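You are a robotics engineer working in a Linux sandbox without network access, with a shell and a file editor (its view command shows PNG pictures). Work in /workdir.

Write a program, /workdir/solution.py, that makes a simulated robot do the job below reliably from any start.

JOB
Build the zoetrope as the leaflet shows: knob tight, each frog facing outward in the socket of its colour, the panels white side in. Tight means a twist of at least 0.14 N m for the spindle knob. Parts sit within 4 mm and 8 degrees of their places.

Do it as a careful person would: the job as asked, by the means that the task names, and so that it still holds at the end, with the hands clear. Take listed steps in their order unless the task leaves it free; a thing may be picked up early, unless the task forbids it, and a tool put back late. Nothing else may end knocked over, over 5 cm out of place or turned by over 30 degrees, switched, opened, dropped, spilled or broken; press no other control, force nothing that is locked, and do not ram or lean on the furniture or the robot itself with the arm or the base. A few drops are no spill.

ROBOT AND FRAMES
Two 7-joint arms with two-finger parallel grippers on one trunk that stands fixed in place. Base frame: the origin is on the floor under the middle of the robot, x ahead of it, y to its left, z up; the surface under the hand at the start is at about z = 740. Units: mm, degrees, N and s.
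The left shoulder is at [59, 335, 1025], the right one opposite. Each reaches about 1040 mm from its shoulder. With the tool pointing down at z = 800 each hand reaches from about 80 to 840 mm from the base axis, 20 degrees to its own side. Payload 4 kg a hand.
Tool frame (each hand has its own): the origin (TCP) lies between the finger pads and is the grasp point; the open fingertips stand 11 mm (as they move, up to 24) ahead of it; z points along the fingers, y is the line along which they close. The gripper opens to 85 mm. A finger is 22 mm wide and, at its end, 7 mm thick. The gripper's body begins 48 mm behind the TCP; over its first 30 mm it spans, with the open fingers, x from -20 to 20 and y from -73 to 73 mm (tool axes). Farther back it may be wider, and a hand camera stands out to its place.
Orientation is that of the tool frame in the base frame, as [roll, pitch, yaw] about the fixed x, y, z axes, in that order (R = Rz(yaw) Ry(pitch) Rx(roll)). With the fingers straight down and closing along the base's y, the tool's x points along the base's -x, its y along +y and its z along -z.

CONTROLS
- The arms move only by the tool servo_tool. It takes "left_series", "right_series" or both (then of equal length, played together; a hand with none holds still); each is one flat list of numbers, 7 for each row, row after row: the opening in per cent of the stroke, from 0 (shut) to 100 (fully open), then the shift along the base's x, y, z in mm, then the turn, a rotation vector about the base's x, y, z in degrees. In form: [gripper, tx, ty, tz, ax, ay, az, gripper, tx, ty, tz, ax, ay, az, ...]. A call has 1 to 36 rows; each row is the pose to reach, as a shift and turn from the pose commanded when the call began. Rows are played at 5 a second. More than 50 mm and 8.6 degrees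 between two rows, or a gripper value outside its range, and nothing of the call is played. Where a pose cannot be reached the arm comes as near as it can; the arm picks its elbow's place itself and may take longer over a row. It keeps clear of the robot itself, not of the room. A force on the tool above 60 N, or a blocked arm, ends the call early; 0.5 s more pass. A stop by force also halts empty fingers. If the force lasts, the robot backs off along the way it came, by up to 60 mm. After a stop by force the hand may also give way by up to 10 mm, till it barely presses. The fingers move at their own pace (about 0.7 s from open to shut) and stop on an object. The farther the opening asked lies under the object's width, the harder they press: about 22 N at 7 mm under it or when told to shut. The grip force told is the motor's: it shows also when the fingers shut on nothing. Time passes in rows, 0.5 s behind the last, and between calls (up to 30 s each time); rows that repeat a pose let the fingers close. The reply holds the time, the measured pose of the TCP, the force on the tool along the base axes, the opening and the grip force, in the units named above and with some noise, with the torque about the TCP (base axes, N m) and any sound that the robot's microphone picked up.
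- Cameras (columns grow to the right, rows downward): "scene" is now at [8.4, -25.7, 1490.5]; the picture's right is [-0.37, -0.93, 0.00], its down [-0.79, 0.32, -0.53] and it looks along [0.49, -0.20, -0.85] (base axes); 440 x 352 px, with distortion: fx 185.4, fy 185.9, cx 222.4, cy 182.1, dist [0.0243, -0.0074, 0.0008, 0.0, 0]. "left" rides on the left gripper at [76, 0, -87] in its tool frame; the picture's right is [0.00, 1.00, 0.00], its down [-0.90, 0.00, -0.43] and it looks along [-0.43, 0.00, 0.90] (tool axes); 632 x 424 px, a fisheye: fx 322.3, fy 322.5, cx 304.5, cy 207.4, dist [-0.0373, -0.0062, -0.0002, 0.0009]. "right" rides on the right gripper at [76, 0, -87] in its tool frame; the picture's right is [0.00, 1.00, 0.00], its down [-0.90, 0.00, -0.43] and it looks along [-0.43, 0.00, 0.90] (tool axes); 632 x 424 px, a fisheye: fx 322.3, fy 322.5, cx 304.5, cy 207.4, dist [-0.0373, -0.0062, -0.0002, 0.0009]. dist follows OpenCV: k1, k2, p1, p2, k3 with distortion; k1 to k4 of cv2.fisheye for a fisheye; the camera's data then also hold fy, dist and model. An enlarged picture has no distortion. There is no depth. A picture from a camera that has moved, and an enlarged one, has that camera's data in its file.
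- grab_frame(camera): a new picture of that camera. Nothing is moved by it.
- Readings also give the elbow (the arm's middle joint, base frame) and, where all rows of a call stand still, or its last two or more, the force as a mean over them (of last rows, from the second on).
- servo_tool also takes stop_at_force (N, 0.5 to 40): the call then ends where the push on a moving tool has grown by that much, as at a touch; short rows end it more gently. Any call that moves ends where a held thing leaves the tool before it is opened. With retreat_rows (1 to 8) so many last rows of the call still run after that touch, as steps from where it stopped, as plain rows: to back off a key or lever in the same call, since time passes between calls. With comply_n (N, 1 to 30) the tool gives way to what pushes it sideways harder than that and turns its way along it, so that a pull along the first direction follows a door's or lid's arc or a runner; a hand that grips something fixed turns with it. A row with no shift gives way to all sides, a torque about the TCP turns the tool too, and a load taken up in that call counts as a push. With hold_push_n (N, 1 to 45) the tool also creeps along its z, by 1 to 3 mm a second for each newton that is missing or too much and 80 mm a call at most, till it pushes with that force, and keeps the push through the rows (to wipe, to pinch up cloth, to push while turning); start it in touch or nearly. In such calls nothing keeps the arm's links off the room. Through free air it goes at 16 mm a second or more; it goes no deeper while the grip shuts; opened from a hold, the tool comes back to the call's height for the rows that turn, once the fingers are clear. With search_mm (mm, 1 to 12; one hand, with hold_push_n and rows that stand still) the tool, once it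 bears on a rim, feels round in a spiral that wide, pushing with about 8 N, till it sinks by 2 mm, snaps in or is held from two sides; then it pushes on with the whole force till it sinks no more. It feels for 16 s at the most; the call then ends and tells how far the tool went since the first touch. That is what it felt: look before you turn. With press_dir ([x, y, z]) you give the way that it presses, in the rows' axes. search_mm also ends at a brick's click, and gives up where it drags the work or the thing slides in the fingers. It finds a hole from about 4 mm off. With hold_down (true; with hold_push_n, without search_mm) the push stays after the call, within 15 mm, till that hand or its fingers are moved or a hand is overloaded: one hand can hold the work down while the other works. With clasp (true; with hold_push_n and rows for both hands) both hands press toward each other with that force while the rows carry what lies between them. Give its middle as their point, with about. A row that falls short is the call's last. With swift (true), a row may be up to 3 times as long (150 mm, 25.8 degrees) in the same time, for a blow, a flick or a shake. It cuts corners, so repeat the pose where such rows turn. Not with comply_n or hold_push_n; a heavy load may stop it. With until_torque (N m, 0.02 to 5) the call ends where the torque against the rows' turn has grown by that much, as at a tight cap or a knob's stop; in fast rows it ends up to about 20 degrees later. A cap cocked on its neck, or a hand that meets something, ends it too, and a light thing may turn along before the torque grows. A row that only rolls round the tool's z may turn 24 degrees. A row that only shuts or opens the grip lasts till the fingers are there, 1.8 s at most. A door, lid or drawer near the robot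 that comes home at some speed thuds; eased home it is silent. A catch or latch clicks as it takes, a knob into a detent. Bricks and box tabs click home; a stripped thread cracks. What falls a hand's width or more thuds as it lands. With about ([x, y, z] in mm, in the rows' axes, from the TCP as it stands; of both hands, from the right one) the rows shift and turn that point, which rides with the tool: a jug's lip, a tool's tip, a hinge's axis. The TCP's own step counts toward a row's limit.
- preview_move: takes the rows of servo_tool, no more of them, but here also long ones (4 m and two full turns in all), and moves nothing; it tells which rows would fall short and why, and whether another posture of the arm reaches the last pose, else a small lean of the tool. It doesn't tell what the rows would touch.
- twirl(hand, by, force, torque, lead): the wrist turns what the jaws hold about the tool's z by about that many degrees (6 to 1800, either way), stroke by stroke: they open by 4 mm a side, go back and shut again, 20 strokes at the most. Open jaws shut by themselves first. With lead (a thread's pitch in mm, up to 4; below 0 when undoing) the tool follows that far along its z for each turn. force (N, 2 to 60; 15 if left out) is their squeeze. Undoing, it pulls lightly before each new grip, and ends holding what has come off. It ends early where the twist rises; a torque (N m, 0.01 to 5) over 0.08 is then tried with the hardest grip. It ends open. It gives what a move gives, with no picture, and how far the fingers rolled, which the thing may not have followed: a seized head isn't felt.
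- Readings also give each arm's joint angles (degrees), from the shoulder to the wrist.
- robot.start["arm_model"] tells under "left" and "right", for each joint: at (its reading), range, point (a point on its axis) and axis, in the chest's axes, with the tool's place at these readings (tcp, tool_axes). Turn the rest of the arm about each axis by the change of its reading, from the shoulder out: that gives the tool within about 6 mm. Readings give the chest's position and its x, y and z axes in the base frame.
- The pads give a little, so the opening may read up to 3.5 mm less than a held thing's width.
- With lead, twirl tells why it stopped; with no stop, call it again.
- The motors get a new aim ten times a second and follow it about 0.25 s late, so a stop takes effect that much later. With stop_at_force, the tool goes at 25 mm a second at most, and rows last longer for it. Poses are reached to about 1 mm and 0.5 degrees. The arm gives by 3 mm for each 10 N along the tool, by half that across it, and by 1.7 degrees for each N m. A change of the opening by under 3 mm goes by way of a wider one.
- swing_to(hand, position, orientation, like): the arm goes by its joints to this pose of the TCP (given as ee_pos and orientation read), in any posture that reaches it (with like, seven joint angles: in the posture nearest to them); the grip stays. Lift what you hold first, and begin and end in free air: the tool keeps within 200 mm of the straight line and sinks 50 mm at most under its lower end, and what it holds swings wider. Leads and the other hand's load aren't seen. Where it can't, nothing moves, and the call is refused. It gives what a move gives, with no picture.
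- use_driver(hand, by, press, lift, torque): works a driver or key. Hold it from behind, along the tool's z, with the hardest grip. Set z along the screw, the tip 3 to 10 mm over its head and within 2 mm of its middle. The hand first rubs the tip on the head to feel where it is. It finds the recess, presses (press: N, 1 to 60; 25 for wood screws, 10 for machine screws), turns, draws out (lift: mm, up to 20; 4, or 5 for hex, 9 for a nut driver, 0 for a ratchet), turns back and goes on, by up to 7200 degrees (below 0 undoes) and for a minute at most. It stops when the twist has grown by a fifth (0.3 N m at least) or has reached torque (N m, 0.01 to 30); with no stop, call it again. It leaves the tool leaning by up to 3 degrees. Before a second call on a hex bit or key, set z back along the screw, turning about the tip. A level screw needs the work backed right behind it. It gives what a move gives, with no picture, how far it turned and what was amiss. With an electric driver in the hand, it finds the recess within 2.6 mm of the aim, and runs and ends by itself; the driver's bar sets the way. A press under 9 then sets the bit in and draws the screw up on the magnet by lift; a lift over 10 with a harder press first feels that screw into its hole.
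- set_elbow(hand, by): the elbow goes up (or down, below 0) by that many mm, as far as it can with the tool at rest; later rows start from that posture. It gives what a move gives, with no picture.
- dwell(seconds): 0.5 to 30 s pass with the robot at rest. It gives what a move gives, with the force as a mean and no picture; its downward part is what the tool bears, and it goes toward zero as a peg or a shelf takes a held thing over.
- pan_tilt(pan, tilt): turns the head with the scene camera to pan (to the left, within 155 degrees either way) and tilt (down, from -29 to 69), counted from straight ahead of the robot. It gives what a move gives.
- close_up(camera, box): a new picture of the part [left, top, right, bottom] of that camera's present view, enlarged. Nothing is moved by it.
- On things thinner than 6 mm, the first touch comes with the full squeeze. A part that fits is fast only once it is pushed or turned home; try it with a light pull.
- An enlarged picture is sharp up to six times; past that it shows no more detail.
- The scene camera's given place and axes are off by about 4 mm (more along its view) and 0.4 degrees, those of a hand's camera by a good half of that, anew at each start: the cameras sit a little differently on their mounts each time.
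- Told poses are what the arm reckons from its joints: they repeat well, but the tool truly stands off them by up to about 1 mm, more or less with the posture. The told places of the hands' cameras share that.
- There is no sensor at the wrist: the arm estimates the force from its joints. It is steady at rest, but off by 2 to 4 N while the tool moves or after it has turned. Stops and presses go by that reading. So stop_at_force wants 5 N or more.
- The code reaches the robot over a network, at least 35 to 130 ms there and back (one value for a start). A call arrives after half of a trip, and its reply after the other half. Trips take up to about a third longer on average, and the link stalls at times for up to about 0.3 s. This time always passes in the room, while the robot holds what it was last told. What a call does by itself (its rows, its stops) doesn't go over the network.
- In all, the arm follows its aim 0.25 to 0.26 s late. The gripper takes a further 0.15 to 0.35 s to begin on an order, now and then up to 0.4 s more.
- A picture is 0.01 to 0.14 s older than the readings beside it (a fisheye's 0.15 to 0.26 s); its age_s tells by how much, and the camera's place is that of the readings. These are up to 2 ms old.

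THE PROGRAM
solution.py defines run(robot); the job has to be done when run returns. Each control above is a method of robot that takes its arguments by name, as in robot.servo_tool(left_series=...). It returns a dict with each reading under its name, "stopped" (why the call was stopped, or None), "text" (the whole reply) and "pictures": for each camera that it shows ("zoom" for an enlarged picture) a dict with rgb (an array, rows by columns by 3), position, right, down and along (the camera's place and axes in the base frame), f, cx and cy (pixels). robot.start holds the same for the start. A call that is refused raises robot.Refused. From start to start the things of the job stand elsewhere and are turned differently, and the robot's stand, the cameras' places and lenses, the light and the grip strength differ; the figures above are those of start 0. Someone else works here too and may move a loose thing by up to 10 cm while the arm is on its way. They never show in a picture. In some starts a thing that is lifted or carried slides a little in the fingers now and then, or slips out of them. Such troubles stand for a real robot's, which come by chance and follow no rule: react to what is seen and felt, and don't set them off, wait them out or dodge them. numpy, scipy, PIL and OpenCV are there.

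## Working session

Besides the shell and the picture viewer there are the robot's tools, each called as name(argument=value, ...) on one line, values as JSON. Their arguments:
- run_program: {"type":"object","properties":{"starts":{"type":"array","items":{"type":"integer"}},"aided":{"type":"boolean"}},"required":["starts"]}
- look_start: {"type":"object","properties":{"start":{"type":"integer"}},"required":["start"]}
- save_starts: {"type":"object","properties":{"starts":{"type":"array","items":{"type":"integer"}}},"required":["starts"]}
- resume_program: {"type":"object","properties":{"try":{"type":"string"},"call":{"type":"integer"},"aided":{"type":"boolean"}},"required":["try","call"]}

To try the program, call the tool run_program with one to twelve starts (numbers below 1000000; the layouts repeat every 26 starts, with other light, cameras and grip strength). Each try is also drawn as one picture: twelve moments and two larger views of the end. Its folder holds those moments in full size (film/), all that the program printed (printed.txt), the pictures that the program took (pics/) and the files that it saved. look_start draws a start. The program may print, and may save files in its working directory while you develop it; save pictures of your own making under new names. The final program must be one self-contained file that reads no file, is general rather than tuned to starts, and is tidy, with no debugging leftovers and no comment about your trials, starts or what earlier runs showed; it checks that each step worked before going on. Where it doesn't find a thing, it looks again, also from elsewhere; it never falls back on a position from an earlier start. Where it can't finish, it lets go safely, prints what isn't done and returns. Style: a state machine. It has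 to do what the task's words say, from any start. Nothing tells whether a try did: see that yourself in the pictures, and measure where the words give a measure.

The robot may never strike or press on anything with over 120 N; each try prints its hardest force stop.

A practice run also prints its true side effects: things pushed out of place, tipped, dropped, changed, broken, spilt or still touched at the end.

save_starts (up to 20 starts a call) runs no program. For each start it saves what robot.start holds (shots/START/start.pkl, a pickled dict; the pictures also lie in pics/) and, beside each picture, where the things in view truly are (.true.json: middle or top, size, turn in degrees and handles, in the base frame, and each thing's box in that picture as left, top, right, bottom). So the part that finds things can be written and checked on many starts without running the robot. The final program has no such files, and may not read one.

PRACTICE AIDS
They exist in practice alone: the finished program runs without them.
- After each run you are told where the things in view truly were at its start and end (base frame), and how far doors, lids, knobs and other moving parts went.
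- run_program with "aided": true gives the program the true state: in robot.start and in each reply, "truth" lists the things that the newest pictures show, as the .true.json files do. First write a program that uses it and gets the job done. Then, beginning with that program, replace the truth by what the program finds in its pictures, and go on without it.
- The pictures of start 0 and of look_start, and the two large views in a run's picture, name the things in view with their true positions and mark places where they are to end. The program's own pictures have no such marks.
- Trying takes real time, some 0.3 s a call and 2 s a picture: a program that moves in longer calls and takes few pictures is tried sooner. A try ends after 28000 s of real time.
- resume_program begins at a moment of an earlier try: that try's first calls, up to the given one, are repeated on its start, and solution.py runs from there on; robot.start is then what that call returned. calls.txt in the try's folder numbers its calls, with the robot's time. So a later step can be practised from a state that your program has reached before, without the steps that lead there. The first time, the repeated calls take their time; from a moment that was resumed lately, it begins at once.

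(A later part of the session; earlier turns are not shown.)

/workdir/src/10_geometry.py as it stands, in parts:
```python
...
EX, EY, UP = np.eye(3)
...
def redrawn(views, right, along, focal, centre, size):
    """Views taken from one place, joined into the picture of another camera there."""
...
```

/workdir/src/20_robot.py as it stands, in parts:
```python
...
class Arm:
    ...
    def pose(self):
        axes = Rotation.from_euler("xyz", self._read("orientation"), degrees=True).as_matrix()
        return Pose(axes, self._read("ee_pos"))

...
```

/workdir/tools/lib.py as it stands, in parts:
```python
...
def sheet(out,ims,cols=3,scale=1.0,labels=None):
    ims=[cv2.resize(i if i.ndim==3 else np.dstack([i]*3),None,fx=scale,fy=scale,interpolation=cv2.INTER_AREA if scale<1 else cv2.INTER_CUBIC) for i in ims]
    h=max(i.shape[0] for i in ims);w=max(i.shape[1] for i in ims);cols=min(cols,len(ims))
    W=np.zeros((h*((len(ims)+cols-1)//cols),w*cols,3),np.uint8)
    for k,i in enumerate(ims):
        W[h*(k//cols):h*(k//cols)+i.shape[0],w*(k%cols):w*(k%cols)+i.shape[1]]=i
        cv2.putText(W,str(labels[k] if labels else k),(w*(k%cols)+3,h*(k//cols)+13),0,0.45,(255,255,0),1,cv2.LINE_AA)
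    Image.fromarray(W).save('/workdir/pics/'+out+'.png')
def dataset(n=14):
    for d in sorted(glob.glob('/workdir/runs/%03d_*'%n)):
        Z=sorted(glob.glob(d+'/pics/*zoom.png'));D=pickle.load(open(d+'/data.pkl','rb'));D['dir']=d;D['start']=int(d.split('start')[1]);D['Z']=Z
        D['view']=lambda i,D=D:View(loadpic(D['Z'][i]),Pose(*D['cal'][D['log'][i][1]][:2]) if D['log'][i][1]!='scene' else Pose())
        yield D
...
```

```bash
cd /workdir && cat src/15_colour.py src/20_robot.py src/30_parts.py /tmp/old_vision.py
```

```text
# --------------------------------------------------------------------------
# Colours
# --------------------------------------------------------------------------

COLOURS = ("red", "orange", "yellow", "green", "teal", "blue", "purple", "pink")

# Each tint is the logarithm of red over green and of blue over green.
TINTS = {
    "red": [(1.05, -0.18), (0.85, -0.15)], "orange": [(0.6, -0.72), (0.68, -1.05)],
    "yellow": [(0.12, -0.8), (0.2, -1.05), (0.25, -1.4)], "green": [(-0.42, -0.53)],
    "teal": [(-0.62, -0.11)], "blue": [(-0.27, 0.3)], "purple": [(0.38, 0.45)], "pink": [(0.62, 0.14), (0.8, 0.17)],
    "brass": [(0.34, -0.8), (0.42, -1.05)],
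    "plain": [(0.0, 0.0), (0.05, -0.2), (0.15, -0.45), (0.3, -0.52), (0.2, -0.1), (0.4, -0.3), (0.52, -0.44)],
}


def tints(view):
    logs = np.log(view.smooth + 8)
    return logs[..., ::2] - logs[..., 1:2]


def _tint_table():
    names = np.array([name for name, samples in TINTS.items() for _ in samples])
    samples = np.concatenate(list(TINTS.values()))
    grid = np.stack(np.meshgrid(*[np.arange(-100, 100) / 50] * 2, indexing="ij"), -1)
    return names[np.linalg.norm(grid[:, :, None] - samples, axis=-1).argmin(-1)]


TINT_NAMES = _tint_table()


def coloured(view, *names):
    """The mask of the pixels that have one of these colours."""
    cell = np.clip(np.round(tints(view) * 50) + 100, 0, 199).astype(int)
    return np.isin(TINT_NAMES, names).astype(np.uint8)[cell[..., 0], cell[..., 1]]


def disc(diameter):
    return cv2.getStructuringElement(cv2.MORPH_ELLIPSE, (2 * int(diameter / 2) + 1,) * 2)


def centroid(mask):
    moments = cv2.moments(mask)
    return np.array([moments["m10"], moments["m01"]]) / max(moments["m00"], 1e-6)


Blob = namedtuple("Blob", "place area mask")


def blobs(view, mask, z, least, gap=2.5):
    """The patches of a mask, largest first, with place and area as if they lay at height z."""
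    below = view.on_level(view.size / 2, z)
    scale = view.scale(below)
    mask = cv2.morphologyEx(mask, cv2.MORPH_OPEN, disc(max(2.0, 1.2 * scale)))
    count, labels, stats, centres = cv2.connectedComponentsWithStats(
        cv2.morphologyEx(mask, cv2.MORPH_CLOSE, disc(gap * scale)))
    found = []
    for k in np.nonzero(stats[1:, cv2.CC_STAT_AREA] > 12)[0] + 1:
        corners = view.on_level(centres[k] + [(0, 0), (1, 0), (0, 1)], z)
        area = stats[k, cv2.CC_STAT_AREA] * (norm(corners[0] - view.pose.p) ** 2
                                             * norm(np.cross(*np.diff(unit(corners - view.pose.p), axis=0))))
        if area >= least and view.rays(centres[k])[2] < -0.3:
            found.append(Blob(corners[0], area, (labels == k) * mask))
    return sorted(found, key=lambda blob: -blob.area)
# --------------------------------------------------------------------------
# The robot: arms, grippers and cameras
# --------------------------------------------------------------------------

SIDES = ("left", "right")
STROKE = 85.0
LENS = np.array([76.0, 0.0, -87.0])


class Setback(Exception):
    """A step did not work; the state machine looks again and repeats it."""


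def fingers_down(yaw, pitch=0.0):
    """Tool axes with the camera side at this heading; pitch lowers the camera side."""
    return turn(UP * yaw) @ np.diag([1.0, -1.0, -1.0]) @ turn(-EY * pitch)


def tip_ahead(width):
    """How far the fingertips stand ahead of the TCP at this opening."""
    return np.sqrt(57.15 ** 2 - (width / 2 - 5) ** 2) - 32.4


def eased(count):
    """Fractions of a move for so many rows, gentle at both ends."""
    t = np.arange(1, count + 1) / count
    return t if count < 4 else t - 0.35 * np.sin(2 * np.pi * t) / (2 * np.pi)


class Camera:
    """One of the three cameras, with the correction found for its mount."""

    def __init__(self, rig, name):
        self.rig, self.name = rig, name
        self.error = Pose()
        self.lens = View(rig.robot.start["pictures"][name]) if name in rig.robot.start["pictures"] else self.frame()

    def frame(self):
        self.lens = View(self.rig.robot.grab_frame(camera=self.name)["pictures"][self.name], self.error)
        return self.lens

    def zoom(self, point, radius):
        """A close-up of the ball with this centre and radius."""
        if self.name in SIDES:
            arm = self.rig.arms[self.name]
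            self.lens.told = arm.pose @ arm.mount
        self.lens.pose = self.lens.told @ self.error
        middle = np.clip(self.lens.project(point), 12, self.lens.size - 13)
        half = max(10.0, radius * self.lens.scale(np.asarray(point, float)))
        box = np.r_[np.maximum(middle - half, 0), np.minimum(middle + half, self.lens.size)]
        reply = self.rig.robot.close_up(camera=self.name, box=[int(round(b)) for b in box])
        return View(reply["pictures"]["zoom"], self.error)


class Arm:
    """One arm: its readings, its reach and its moves."""

    def __init__(self, rig, side):
        self.rig, self.side = rig, side
        self.sign = 1.0 if side == "left" else -1.0
        model = rig.robot.start["arm_model"][side]
        joints = np.array(model["point"])
        self.shoulder = np.r_[joints[0, :2], joints[1, 2]] + rig.reading["chest position"]
        self.upper, self.fore = norm(joints[3] - joints[1]), norm(joints[5] - joints[3])
        self.hand = norm(model["tcp"] - joints[5])
        self.opening = min(STROKE, self.width)
        self.camera = Camera(rig, side)
        self.mount = self.pose.inv() @ self.camera.lens.told

    def _read(self, name):
        return np.array(self.rig.reading[f"{self.side}_{name}"], float)

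    @property
    def pose(self):
        axes = Rotation.from_euler("xyz", self._read("orientation"), degrees=True).as_matrix()
        return Pose(axes, self._read("ee_pos"))

    @property
    def width(self):
        return float(self._read("grip_width"))

    @property
    def force(self):
        return self._read("contact_force")

    @property
    def torque(self):
        return self._read("torque")

    @property
    def joints(self):
        return self._read("joint angles")

    # Kinematics, with the small sideways offsets of the links left out.

    def postures(self, pose, swivels):
        """Joint angles that reach a pose, for each swing of the elbow from straight up."""
        wrist = pose.p - self.hand * pose.R[:, 2] - self.shoulder
        span = np.clip(norm(wrist), 120.0, self.upper + self.fore - 0.1)
        out = unit(wrist)
        side = unit(np.cross(UP, out))
        along = (span ** 2 + self.upper ** 2 - self.fore ** 2) / (2 * span)
        a = np.radians(np.asarray(swivels, float))[:, None]
        elbow = out * along + np.sqrt(self.upper ** 2 - along ** 2) * (
            np.cos(a) * np.cross(out, side) + np.sin(a) * side)
        links = [UP + 0 * elbow, unit(elbow), unit(out * span - elbow), pose.R[:, 2] + 0 * elbow]
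        hinges = [EY] + [unit(np.cross(links[i], links[i + 1])) for i in range(3)] + [-pose.R[:, 1]]
        angles = np.zeros((len(elbow), 7))
        for i in range(4):
            sine = (np.cross(hinges[i], hinges[i + 1]) * links[i]).sum(-1)
            angles[:, 2 * i] = np.arctan2(sine, (hinges[i] * hinges[i + 1]).sum(-1))
        for i in range(3):
            angles[:, 2 * i + 1] = np.arccos(np.clip((links[i] * links[i + 1]).sum(-1), -1, 1))
        return np.degrees(angles) * [-self.sign, 1, self.sign, 1, self.sign, 1, self.sign]

    def best_posture(self, pose):
        """The easiest joint angles for a pose, and the room they leave (below 0: out of reach)."""
        swivels = np.arange(-60.0, 61.0, 15.0)
        q = self.postures(pose, swivels)
        span = norm(pose.p - self.hand * pose.R[:, 2] - self.shoulder)
        room = np.min([120 - q[:, 1], 141 - q[:, 3], 114 - q[:, 5], q[:, 5] - 12,
                       (150 - abs(q[:, 4])) / 2, (165 - abs(q[:, 0])) / 2, (165 - abs(q[:, 2])) / 2,
                       np.full(len(q), (self.upper + self.fore - 4 - span) / 2)], 0)
        best = np.argmax(np.minimum(room, 20) - 0.12 * abs(swivels))
        return q[best], float(room[best])

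    def room(self, *poses):
        return min(self.best_posture(pose)[1] for pose in poses)

    def wrist_angle(self, pose):
        return float(self.postures(pose, [0.0])[0, 6])

    def leg(self, start, end, wrist):
        """The way between two poses that keeps the last joint in its range.

        Returns the pose as a function of the fraction done, and the angle turned.
        """
        lean = angle_between(start.R[:, 2], end.R[:, 2]) * unit(np.cross(start.R[:, 2], end.R[:, 2]))
        roll = turn_vector((turn(lean) @ start.R).T @ end.R)[2]

        def at(t):
            return Pose(turn(lean * t) @ start.R @ turn(UP * roll * t), start.p + t * (end.p - start.p))

        if start.gap(end)[0] > 25 or abs(roll) > 6:
            for t in np.linspace(0, 1, 9):
                wrist += wrap(self.wrist_angle(at(t)) - wrist)
            if abs(wrist) > (181 if abs(roll) > 20 else 300):
                roll -= 360 * np.sign(wrist) * self.sign
                wrist -= 360 * np.sign(wrist)
        return at, np.hypot(norm(lean), roll), wrist

    # Moves.

    def play(self, poses, origin=None, openings=None, **options):
        """One servo call through these poses; origin is the pose taken as commanded now."""
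        origin = origin or self.pose
        openings = openings or [self.opening] * len(poses)
        self.opening = openings[-1]
        series = []
        for pose, opening in zip(poses, openings):
            series += [np.clip(100 * opening / STROKE, 0, 100), *(pose.p - origin.p), *turn_vector(pose.R @ origin.R.T)]
        return self.rig.call("servo_tool", **{f"{self.side}_series": [float(v) for v in series]}, **options)

    def move(self, *targets, pace=36.0, rest=1):
        """Goes through free air along straight legs; pace is the mean mm per row."""
        origin = start = self.pose
        wrist, poses = self.joints[6], []
        for target in targets:
            at, angle, wrist = self.leg(start, target, wrist)
            count = int(np.ceil(max(norm(target.p - start.p) / pace, angle / 6.2, 1)))
            poses += [at(t) for t in eased(count)]
            start = target
        poses += [start] * rest
        for batch in np.array_split(np.arange(len(poses)), -(-len(poses) // 21)):
            reply = self.play([poses[i] for i in batch], origin)
            if reply["stopped"]:
                raise Setback(f"the {self.side} arm was stopped: {reply['stopped']}")
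            origin = poses[batch[-1]]
        distance, angle = self.pose.gap(start)
        if distance > 9 or angle > 2.5:
            raise Setback(f"the {self.side} arm fell short by {distance:.0f} mm and {angle:.0f} degrees")

    def settle(self, target, within=0.3):
        """Takes out what is left of the error after a move."""
        for _ in range(3):
            distance, angle = self.pose.gap(target)
            if distance < within and angle < 0.35:
                break
            self.move(target, pace=10.0)

    def shift(self, by, pace=10.0, rest=0, **options):
        """A straight move, counted from the commanded pose, that may end in touch."""
        count = int(np.clip(np.ceil(norm(by) / pace), 1, 36 - rest))
        fractions = list(np.arange(1, count + 1) / count) + [1.0] * rest
        return self.play([self.pose.shifted(np.asarray(by) * t) for t in fractions], **options)

    def grip(self, *openings, rest=3):
        """Takes the fingers through these openings with the tool at rest."""
        openings = list(openings) + [openings[-1]] * rest
        return self.play([self.pose] * len(openings), openings=openings)

    def viewpoint(self, point, yaw, distance, pitch=0.0, aside=14.0):
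        """The tool pose that shows a point at this distance, aside degrees off the tool's z."""
        axes = fingers_down(yaw, pitch)
        sight = np.array([-np.sin(np.radians(aside)), 0.0, np.cos(np.radians(aside))])
        return Pose(axes, np.asarray(point, float) - axes @ (LENS + distance * sight))


class Rig:
    """The robot with its latest readings."""

    def __init__(self, robot):
        self.robot = robot
        self.reading = dict(robot.start)
        self.arms = {}
        for side in SIDES:
            self.arms[side] = Arm(self, side)
        self.head = Camera(self, "scene")

    def call(self, control, **arguments):
        reply = getattr(self.robot, control)(**arguments)
        self.reading.update(reply)
        return reply

    def other(self, arm):
        return self.arms["left" if arm.side == "right" else "right"]
# --------------------------------------------------------------------------
# The parts' shapes, in mm, each in its own frame with z up
# --------------------------------------------------------------------------

COLOURS = ("red", "orange", "yellow", "green", "teal", "blue", "purple", "pink")
STATIONS = [Pose.upright((0, 0, 0), 45 * k) for k in range(8)]

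FOOT_RADIUS, COLLAR_TOP, SPINDLE_TOP = 87.0, 32.0, 82.0
PLATTER_RADIUS, PLATTER_FLOOR = 119.0, 6.0
HUB_RADIUS, HUB_TOP = 16.0, 40.0
SOCKET_RING, SOCKET_HALF, SOCKET_TOP = 66.0, 10.85, 17.0
SLOT_RING, SLOT_HALF, SLOT_TOP = 106.0, (5.3, 41.3), 22.0

SOCKET_EDGES = placed(Pose(p=EX * SOCKET_RING), np.concatenate([
    rectangle(SOCKET_HALF, SOCKET_HALF, SOCKET_TOP, 6, 6), rectangle(5.75, 5.75, SOCKET_TOP, 3, 3)]))
SLOT_EDGES = placed(Pose(p=EX * SLOT_RING), rectangle(*SLOT_HALF, SLOT_TOP, 2, 12))
PLATTER_EDGES = np.concatenate(
    [placed(station, edges) for station in STATIONS for edges in (SOCKET_EDGES, SLOT_EDGES)])


def flanks(radius, low, high, bearing, count):
    """The two sides of an upright cylinder seen from this bearing."""
    return np.concatenate([segment(level(bearing + side) * radius + UP * low,
                                   level(bearing + side) * radius + UP * high, count) for side in (90, -90)])


def foot_edges(pose, view):
    bearing = heading(pose.inv()(view.pose.p))
    return np.concatenate([arc(FOOT_RADIUS, 15, 40, bearing + 180, 220), arc(22.7, COLLAR_TOP, 30, bearing, 240),
                           flanks(3.95, COLLAR_TOP, 72, bearing, 10), arc(2.0, SPINDLE_TOP, 10)])


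def finger_edges(side, width):
    """The edges of one finger's pad, in the tool frame, as the hand camera sees them."""
    tip, inner = tip_ahead(width), width / 2
    lines = [((11, 6.5, -6), (11, 6.5, -37.4), 10), ((9.7, 0.8, -1.65), (9.7, 5.7, -1.65), 8),
             ((4, 0, 0), (-4, 0, 0), 6), ((-11, 0, -7), (-11, 0, -24), 10),
             ((11, 2.3, -37.45), (11, 5.7, -37.45), 3)]
    return np.concatenate([segment(*((np.add(end, (0, inner, tip)) * (1, side, 1)) for end in (a, b)), count)
                           for a, b, count in lines])
# --------------------------------------------------------------------------
# Finding things in pictures
# --------------------------------------------------------------------------

def mount_error(view, tool, width):
    """The hand camera's offset from its told place, from how it sees the open fingers."""
    view.pose = view.told
    edges = np.concatenate([finger_edges(side, width) for side in (-1, 1)])
    tip, inner = tip_ahead(width), width / 2
    outline = np.array([(11, 6.5, -6), (11, 6.5, -10), (9.7, 4.5, -1.65), (9.7, 2, -1.65), (4, 0, 0), (-2, 0, 0),
                        (-11, 0, -8), (-11, 0, -14), (-11, 0, -20)]) + (0, inner, tip)
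    core = np.array([4.0, inner, tip - 18])
    shifts = np.array(list(itertools.product(np.arange(-6, 6.1, 0.75), repeat=3)))
    brightness = np.log(view.smooth.sum(2) + 30)
    contrast = 0
    for side in (-1, 1):
        at = view.project(tool(outline * (1, side, 1) + shifts[:, None]))
        inward = 2.5 * unit(view.project(tool(core * (1, side, 1) + shifts[:, None])) - at)
        step = view.sample(at - inward, brightness) - view.sample(at + inward, brightness)
        contrast = contrast + np.clip(step, -0.5, 0.8).sum(1)
    start = tool @ Pose(p=shifts[np.argmax(contrast)])
    seen, share = fit_pose([view], lambda *_: edges, start, (1.2, 0.8, 0.6), (0.01, 0.01, 0.01, 0.5, 0.5, 0.5))
    return view.told.inv() @ tool @ seen.inv() @ view.told, share
```

```bash
cd /workdir && cat tools/exp.sh tools/debug.py tools/lib.py tools/truth.py tools/c2.py; ls runs | head -60
```

```text
#!/bin/bash
# builds solution.py from src + tracing + the experiment on stdin
cd /workdir; (for f in src/*.py; do cat $f; echo; echo; done; cat tools/debug.py; cat) > solution.py; python3 -m py_compile solution.py

# ---- development-only tracing, left out of the final build
import time as _time, pickle as _pickle, os as _os
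np.set_printoptions(precision=1,suppress=True,linewidth=200)
class _Trace:
    def __init__(s,robot):
        s._r=robot;s.start=dict(robot.start);s.Refused=robot.Refused;s.n=0;s.t0=_time.time();s.nz=0
        if 'arm_model' not in s.start: s.start['arm_model']=_ARM
        s.start.setdefault('pictures',{})
    def __getattr__(s,name):
        f=getattr(s._r,name)
        def g(**k):
            s.n+=1
            r=f(**k)
            if name in('close_up','grab_frame'):
                if name=='close_up': s.nz+=1
                print(f"  #{s.n} {name} {k.get('camera')} z{s.nz-1}")
                return r
            h=k.get('hand') or ('left' if 'left_series' in k else 'right')
            ex={a:b for a,b in r.items() if not a.startswith(('left_','right_','chest','head')) and 'joints allow' not in a and a not in('text','truth','pictures','time') and b is not None}
            op={a:b for a,b in k.items() if not a.endswith('series') and a!='hand'}
            if h+'_ee_pos' in r:
                print(f"  #{s.n} t{r['time']} w{_time.time()-s.t0:.0f} {name[:5]} {h[0]} {r[h+'_ee_pos']} {r[h+'_orientation']} F{r[h+'_contact_force']} T{r[h+'_torque'][2]} w{r[h+'_grip_width']}/{r[h+'_finger_force']} q{[int(v) for v in r[h+'_joint angles']]} {op or ''} {ex or ''}".replace(', ',','))
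            else: print(f"  #{s.n} {name}",r['text'])
            return r
        return g
_ARM={'left': {'at': [-7.93, 28.61, -38.62, 84.0, 18.15, 73.77, 147.64], 'range': [[-175.0, 175.0], [-126.0, 126.0], [-175.0, 175.0], [2.0, 145.0], [-175.0, 175.0], [-117.0, 117.0], [-175.0, 175.0]], 'point': [[60.0, 330.0, -128.4], [59.3, 335.3, 0.0], [158.2, 355.5, 184.7], [255.2, 364.0, 371.3], [421.4, 251.5, 314.8], [507.2, 196.9, 285.1], [507.0, 196.9, 117.6]], 'axis': [[0.0, 0.0, -1.0], [-0.138, 0.9904, 0.0], [0.4743, 0.0661, 0.8779], [0.4349, 0.8494, -0.2989], [0.8108, -0.5138, -0.2804], [0.5353, 0.8447, 0.0001], [-0.0007, 0.0006, -1.0]], 'slides': [False, False, False, False, False, False, False], 'tcp': [506.9, 197.0, -24.4], 'tool_axes': [[-1.0, 0.0, 0.0007], [0.0, 1.0, 0.0006], [-0.0007, 0.0006, -1.0]]}, 'right': {'at': [-25.84, 32.58, -65.46, 83.33, 29.63, 82.77, 140.15], 'range': [[-175.0, 175.0], [-126.0, 126.0], [-175.0, 175.0], [2.0, 145.0], [-175.0, 175.0], [-117.0, 117.0], [-175.0, 175.0]], 'point': [[60.0, -330.0, -128.4], [57.7, -334.8, 0.0], [156.9, -390.0, 177.3], [255.6, -434.8, 357.7], [411.3, -298.1, 334.9], [492.1, -230.7, 321.7], [492.2, -230.5, 154.2]], 'axis': [[0.0, 0.0, 1.0], [0.4358, 0.9, 0.0], [-0.4847, 0.2347, -0.8426], [-0.5088, 0.7079, 0.4899], [-0.7629, -0.6344, 0.1243], [-0.6395, 0.7688, -0.0009], [-0.0018, -0.0004, 1.0]], 'slides': [False, False, False, False, False, False, False], 'tcp': [492.5, -230.5, 12.2], 'tool_axes': [[-1.0, 0.0017, -0.0018], [0.0017, 1.0, 0.0004], [0.0018, 0.0004, -1.0]]}}
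import glob,json,sys,os,pickle,time
for _f in sorted(glob.glob('/workdir/src/*.py')): exec(compile(open(_f).read(),_f,'exec'))
from PIL import Image
np.set_printoptions(precision=2,suppress=True,linewidth=170)
def loadpic(f):
    d=json.load(open(f[:-4]+'.json'));d['rgb']=np.array(Image.open(f).convert('RGB'));return d
def rundir(n): return glob.glob('/workdir/runs/%03d_*'%n)[0]
def zooms(n): return sorted(glob.glob(rundir(n)+'/pics/*zoom.png'),key=lambda f:int(os.path.basename(f).split('_')[0]))
def draw(view,pts,im=None,col=(0,255,0),r=1):
    im=view.rgb.copy() if im is None else im
    for u in view.project(np.asarray(pts).reshape(-1,3)):
        if np.abs(u).max()<5000: cv2.circle(im,tuple(int(v) for v in np.round(u*16)),int(16*r),col,-1,cv2.LINE_AA,4)
    return im
def sheet(out,ims,cols=3,scale=1.0,labels=None):
    ims=[cv2.resize(i if i.ndim==3 else np.dstack([i]*3),None,fx=scale,fy=scale,interpolation=cv2.INTER_AREA if scale<1 else cv2.INTER_CUBIC) for i in ims]
    h=max(i.shape[0] for i in ims);w=max(i.shape[1] for i in ims);cols=min(cols,len(ims))
    W=np.zeros((h*((len(ims)+cols-1)//cols),w*cols,3),np.uint8)
    for k,i in enumerate(ims):
        W[h*(k//cols):h*(k//cols)+i.shape[0],w*(k%cols):w*(k%cols)+i.shape[1]]=i
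        cv2.putText(W,str(labels[k] if labels else k),(w*(k%cols)+3,h*(k//cols)+13),0,0.45,(255,255,0),1,cv2.LINE_AA)
    Image.fromarray(W).save('/workdir/pics/'+out+'.png')
def dataset(n=14):
    for d in sorted(glob.glob('/workdir/runs/%03d_*'%n)):
        Z=sorted(glob.glob(d+'/pics/*zoom.png'));D=pickle.load(open(d+'/data.pkl','rb'));D['dir']=d;D['start']=int(d.split('start')[1]);D['Z']=Z
        D['view']=lambda i,D=D:View(loadpic(D['Z'][i]),Pose(*D['cal'][D['log'][i][1]][:2]) if D['log'][i][1]!='scene' else Pose())
        yield D
HT={43:0,53:1,65:2,75:3,79:4,72:5,60:6,48:7}
import json,glob,sys,pickle
def truth(s):
    T={}
    for c in ['scene','right','left']:
        for t in json.load(open(f'/workdir/shots/{s}/pics/000_{c}.true.json'))['things']:
            T[(t['name'],tuple(t.get('centre',t.get('top',[]))))]=t
    return [T[k] for k in sorted(T)]
if __name__=='__main__':
  for s in range(26):
    d=pickle.load(open(f'/workdir/shots/{s}/start.pkl','rb'))
    print('==',s,d['left_ee_pos'],d['right_ee_pos'],d['head pan, tilt'],d['chest position'])
    T=truth(s)
    P=[t for t in T if t['name']=='drum panel']
    print('  panels',len(P),P[0]['centre'],P[-1]['centre'],[int(p['yaw']) for p in P])
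    for t in T:
        if t['name'] not in('drum panel','hopping frog'): print('  ',t['name'],t['centre'],t['size'],t['yaw'],t['tilt'],{k:v for k,v in t.items() if k not in('name','centre','size','yaw','tilt','box')})
    print('  frogs',' | '.join('%d,%d z%d-%d y%d t%d'%(*t['centre'][:2],*t['foot_top_z'],t['yaw'],t['tilt']) for t in T if t['name']=='hopping frog'))
from lib import *
PAL=dict(red=(255,0,0),orange=(255,128,0),yellow=(255,255,0),green=(0,200,0),teal=(0,220,220),blue=(0,60,255),purple=(150,0,255),pink=(255,100,200),brass=(255,255,255))
def lab(v):
    im=(v.rgb.mean(2,keepdims=True)*[.5,.5,.5]).astype(np.uint8)
    for n,c in PAL.items(): im[coloured(v,n)>0]=c
    return im
if __name__=='__main__':
  ims=[];i2=[]
  for D in dataset():
    t0=time.time();vs=[D['view'](i) for i in range(8)];c=vs[0].pose.p
    v=redrawn(vs,-EY,-UP,c[2]-740,(600-c[1],900-c[0]),(1450,750));ims.append(lab(v))
    for i,(n,s,t) in enumerate(D['log']):
        if n=='hopping frog' and D['log'][i-1][2] is t and HT[int(t['size'][2])] in(1,2,0): i2.append(lab(D['view'](i).around(np.array(t['centre']),45,2.2)))
  print(time.time()-t0)
  sheet('a',ims,3,.43);sheet('b',i2,9)
002_start1
004_start1
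005_start1
006_start8
007_start8
008_start0
008_start1
008_start5
008_start9
009_start8
010_start8
011_start8
012_start8
013_start8
014_start27
014_start30
014_start31
014_start36
014_start38
014_start40
014_start41
014_start42
014_start44
014_start46
014_start49
014_start50
```

```bash
cd /workdir && ls -a; ls runs/014_start27 runs/014_start27/pics | head -80; cat runs/014_start27/calls.txt | head -20; sed -n '/^def run/,$p' solution.py
```

```text
.
..
__pycache__
pics
runs
shots
solution.py
src
start0
tools
runs/014_start27:
calls.txt
data.pkl
film
film.png
pics
printed.txt
solution.py

runs/014_start27/pics:
000_left.json
000_left.png
000_right.json
000_right.png
000_scene.json
000_scene.png
008_scene.json
008_scene.png
009_zoom.json
009_zoom.png
010_zoom.json
010_zoom.png
011_zoom.json
011_zoom.png
012_zoom.json
012_zoom.png
013_zoom.json
013_zoom.png
014_zoom.json
014_zoom.png
015_zoom.json
015_zoom.png
016_zoom.json
016_zoom.png
017_zoom.json
017_zoom.png
019_zoom.json
019_zoom.png
022_zoom.json
022_zoom.png
024_zoom.json
024_zoom.png
026_zoom.json
026_zoom.png
029_zoom.json
029_zoom.png
031_zoom.json
031_zoom.png
032_right.json
032_right.png
035_right.json
035_right.png
037_zoom.json
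037_zoom.png
040_zoom.json
040_zoom.png
042_zoom.json
042_zoom.png
044_zoom.json
044_zoom.png
047_zoom.json
047_zoom.png
049_zoom.json
049_zoom.png
052_zoom.json
052_zoom.png
054_zoom.json
054_zoom.png
056_zoom.json
056_zoom.png
059_zoom.json
059_zoom.png
061_zoom.json
061_zoom.png
063_zoom.json
063_zoom.png
066_zoom.json
066_zoom.png
068_zoom.json
068_zoom.png
1 4.7 s servo_tool
2 9.2 s servo_tool
3 14.0 s servo_tool
4 18.6 s servo_tool
5 19.7 s pan_tilt
6 19.8 s grab_frame
7 19.8 s close_up
8 19.9 s close_up
9 20.0 s close_up
10 20.0 s close_up
11 20.2 s close_up
12 20.2 s close_up
13 20.3 s close_up
14 20.4 s close_up
15 20.4 s close_up
16 23.4 s servo_tool
17 23.4 s close_up
18 24.8 s servo_tool
19 24.9 s close_up
20 27.8 s servo_tool
def run(robot):
    tr=_Trace(robot);rig=Rig(tr);L,R=rig.arms['left'],rig.arms['right'];log=[];T={}
    for t in robot.start['truth']: T[(t['name'],tuple(np.round(np.array(t['centre'])/5)))]=t
    cal={}
    for a in (L,R):
        a.camera.error,sh=mount_error(a.camera.lens,a.pose,85.);cal[a.side]=(a.camera.error.R,a.camera.error.p,sh)
    def park(a): a.move(Pose(a.pose.R,[min(a.pose.p[0],430),a.pose.p[1],1060]),Pose(fingers_down(a.sign*45),[250,a.sign*550,1085]))
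    park(L);park(R)
    rig.call('pan_tilt',pan=-12,tilt=57);rig.head.frame()
    oc=robot.close_up
    def cu(**k):
        r=oc(**k)
        for t in r.get('truth',[]):
            if 'centre' in t: T[(t['name'],tuple(np.round(np.array(t['centre'])/5)))]=t
        return r
    robot.close_up=cu
    for x in (320,640):
        for y in (-640,-320,0,320):
            rig.head.zoom(np.array([x,y,760.]),185);log.append(('survey','scene',None))
    rig.head.zoom(np.array([700,-150,900.]),330);log.append(('leaflet','scene',None))
    th=list(T.values());print(sorted(set(t['name'] for t in th)))
    def views(a,t,D,rad,off):
        c=np.array(t['centre'],float)
        for k in (0,1):
            d=unit((c-a.shoulder)*[1,1,0]);far=norm((c-a.shoulder)[:2])>660
            V=a.viewpoint(c,heading(d),D,-15 if far else 0,25 if far else 0)
            if k: V=V.shifted(V.R[:,1]*off)
            V.p[2]=max(V.p[2],915)
            try: a.move(V,rest=2)
            except Setback as e: print(e)
            a.camera.zoom(c,rad[k]);log.append((t['name'],a.side,t))
    for a in (R,L):
        mine=[t for t in th if (t['centre'][1]>0)==(a is L)]
        mine.sort(key=lambda t:-abs(t['centre'][1]))
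        for t in mine:
            if 'frog' in t['name'] or 'knob' in t['name']: views(a,t,240,(130,60),80)
            if t['name'] in('zoetrope foot','zoetrope platter'): views(a,t,260,(130,110),60)
        if a is L:
            P=sorted([t for t in th if 'drum panel'==t['name']],key=lambda t:t['centre'][0])
            for t in (P[0],P[4]):
                c=np.array(t['centre'],float)
                for dx in (-45,45):
                    a.move(a.viewpoint(c+[dx,0,50],-90,190,0,14),rest=2);a.camera.zoom(c,110);log.append(('panel','left',t))
        a.camera.frame()
        park(a)
        a.camera.frame()
    _pickle.dump(dict(log=log,cal=cal,truth=list(T.values())),open('data.pkl','wb'))
    print(' '*1500)
```

View /workdir/start0/pics/000_scene.png

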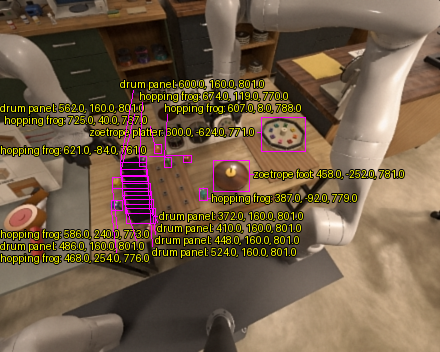

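```bash
cd /workdir && git init -q 2>/dev/null; cp /tmp/old_vision.py src/40_vision.py; cd tools && cat > /tmp/v1.py <<'E'
from lib import *
ims=[]
for D in dataset():
    if D['start'] not in (44,50): continue
    vs=[D['view'](i) for i in range(8)];c=vs[0].pose.p
    v=redrawn(vs,-EY,-UP,c[2]-740,(600-c[1],900-c[0]),(1450,750));ims.append(v.rgb)
    print(vs[0].size,vs[0].focal,[ (n,s) for n,s,t in D['log']][8:])
sheet('a',ims,1)
E
PYTHONPATH=. python3 /tmp/v1.py
```

```text
Traceback (most recent call last):
  File "/tmp/v1.py", line 1, in <module>
    from lib import *
  File "/workdir/tools/lib.py", line 2, in <module>
    for _f in sorted(glob.glob('/workdir/src/*.py')): exec(compile(open(_f).read(),_f,'exec'))
                                                      ~~~~^^^^^^^^^^^^^^^^^^^^^^^^^^^^^^^^^^^^
  File "/workdir/src/00_head.py", line 14, in <module>
    import cv2
ModuleNotFoundError: No module named 'cv2'
```

View /workdir/pics/a.png

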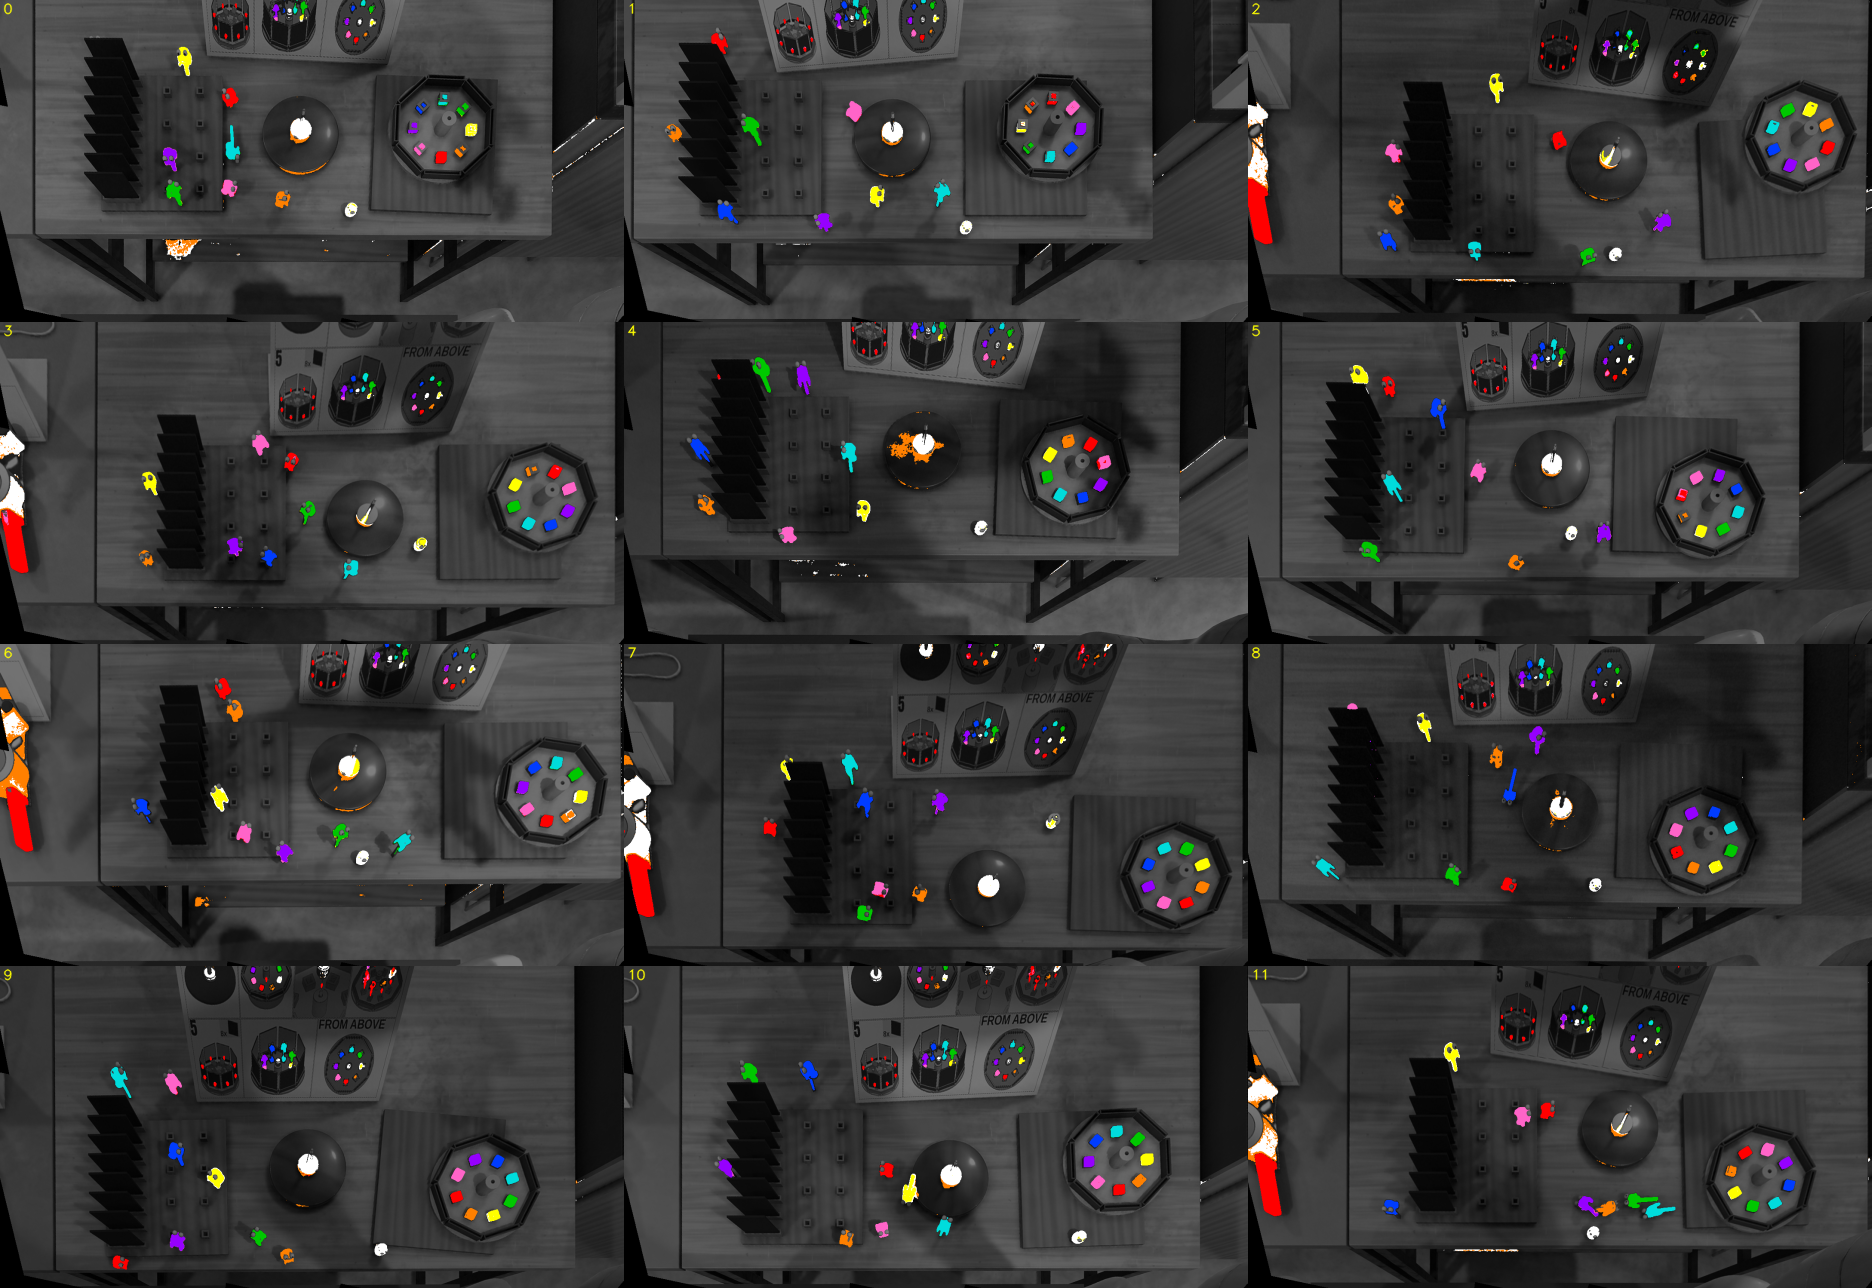

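```bash
cd /workdir/tools && cp /tmp/v1.py v1.py && python3 v1.py; echo $PYTHONPATH
```

```text
[440 351] [668.2 668.2] [('leaflet', 'scene'), ('zoetrope platter', 'right'), ('zoetrope platter', 'right'), ('zoetrope foot', 'right'), ('zoetrope foot', 'right'), ('hopping frog', 'right'), ('hopping frog', 'right'), ('hopping frog', 'right'), ('hopping frog', 'right'), ('hopping frog', 'right'), ('hopping frog', 'right'), ('hopping frog', 'left'), ('hopping frog', 'left'), ('hopping frog', 'left'), ('hopping frog', 'left'), ('hopping frog', 'left'), ('hopping frog', 'left'), ('hopping frog', 'left'), ('hopping frog', 'left'), ('panel', 'left'), ('panel', 'left'), ('panel', 'left'), ('panel', 'left')]
[440 351] [668.6 668.6] [('leaflet', 'scene'), ('zoetrope platter', 'right'), ('zoetrope platter', 'right'), ('hopping frog', 'right'), ('hopping frog', 'right'), ('hopping frog', 'right'), ('hopping frog', 'right'), ('zoetrope foot', 'right'), ('zoetrope foot', 'right'), ('hopping frog', 'right'), ('hopping frog', 'right'), ('hopping frog', 'right'), ('hopping frog', 'right'), ('hopping frog', 'right'), ('hopping frog', 'right'), ('hopping frog', 'left'), ('hopping frog', 'left'), ('hopping frog', 'left'), ('hopping frog', 'left'), ('panel', 'left'), ('panel', 'left'), ('panel', 'left'), ('panel', 'left')]
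```

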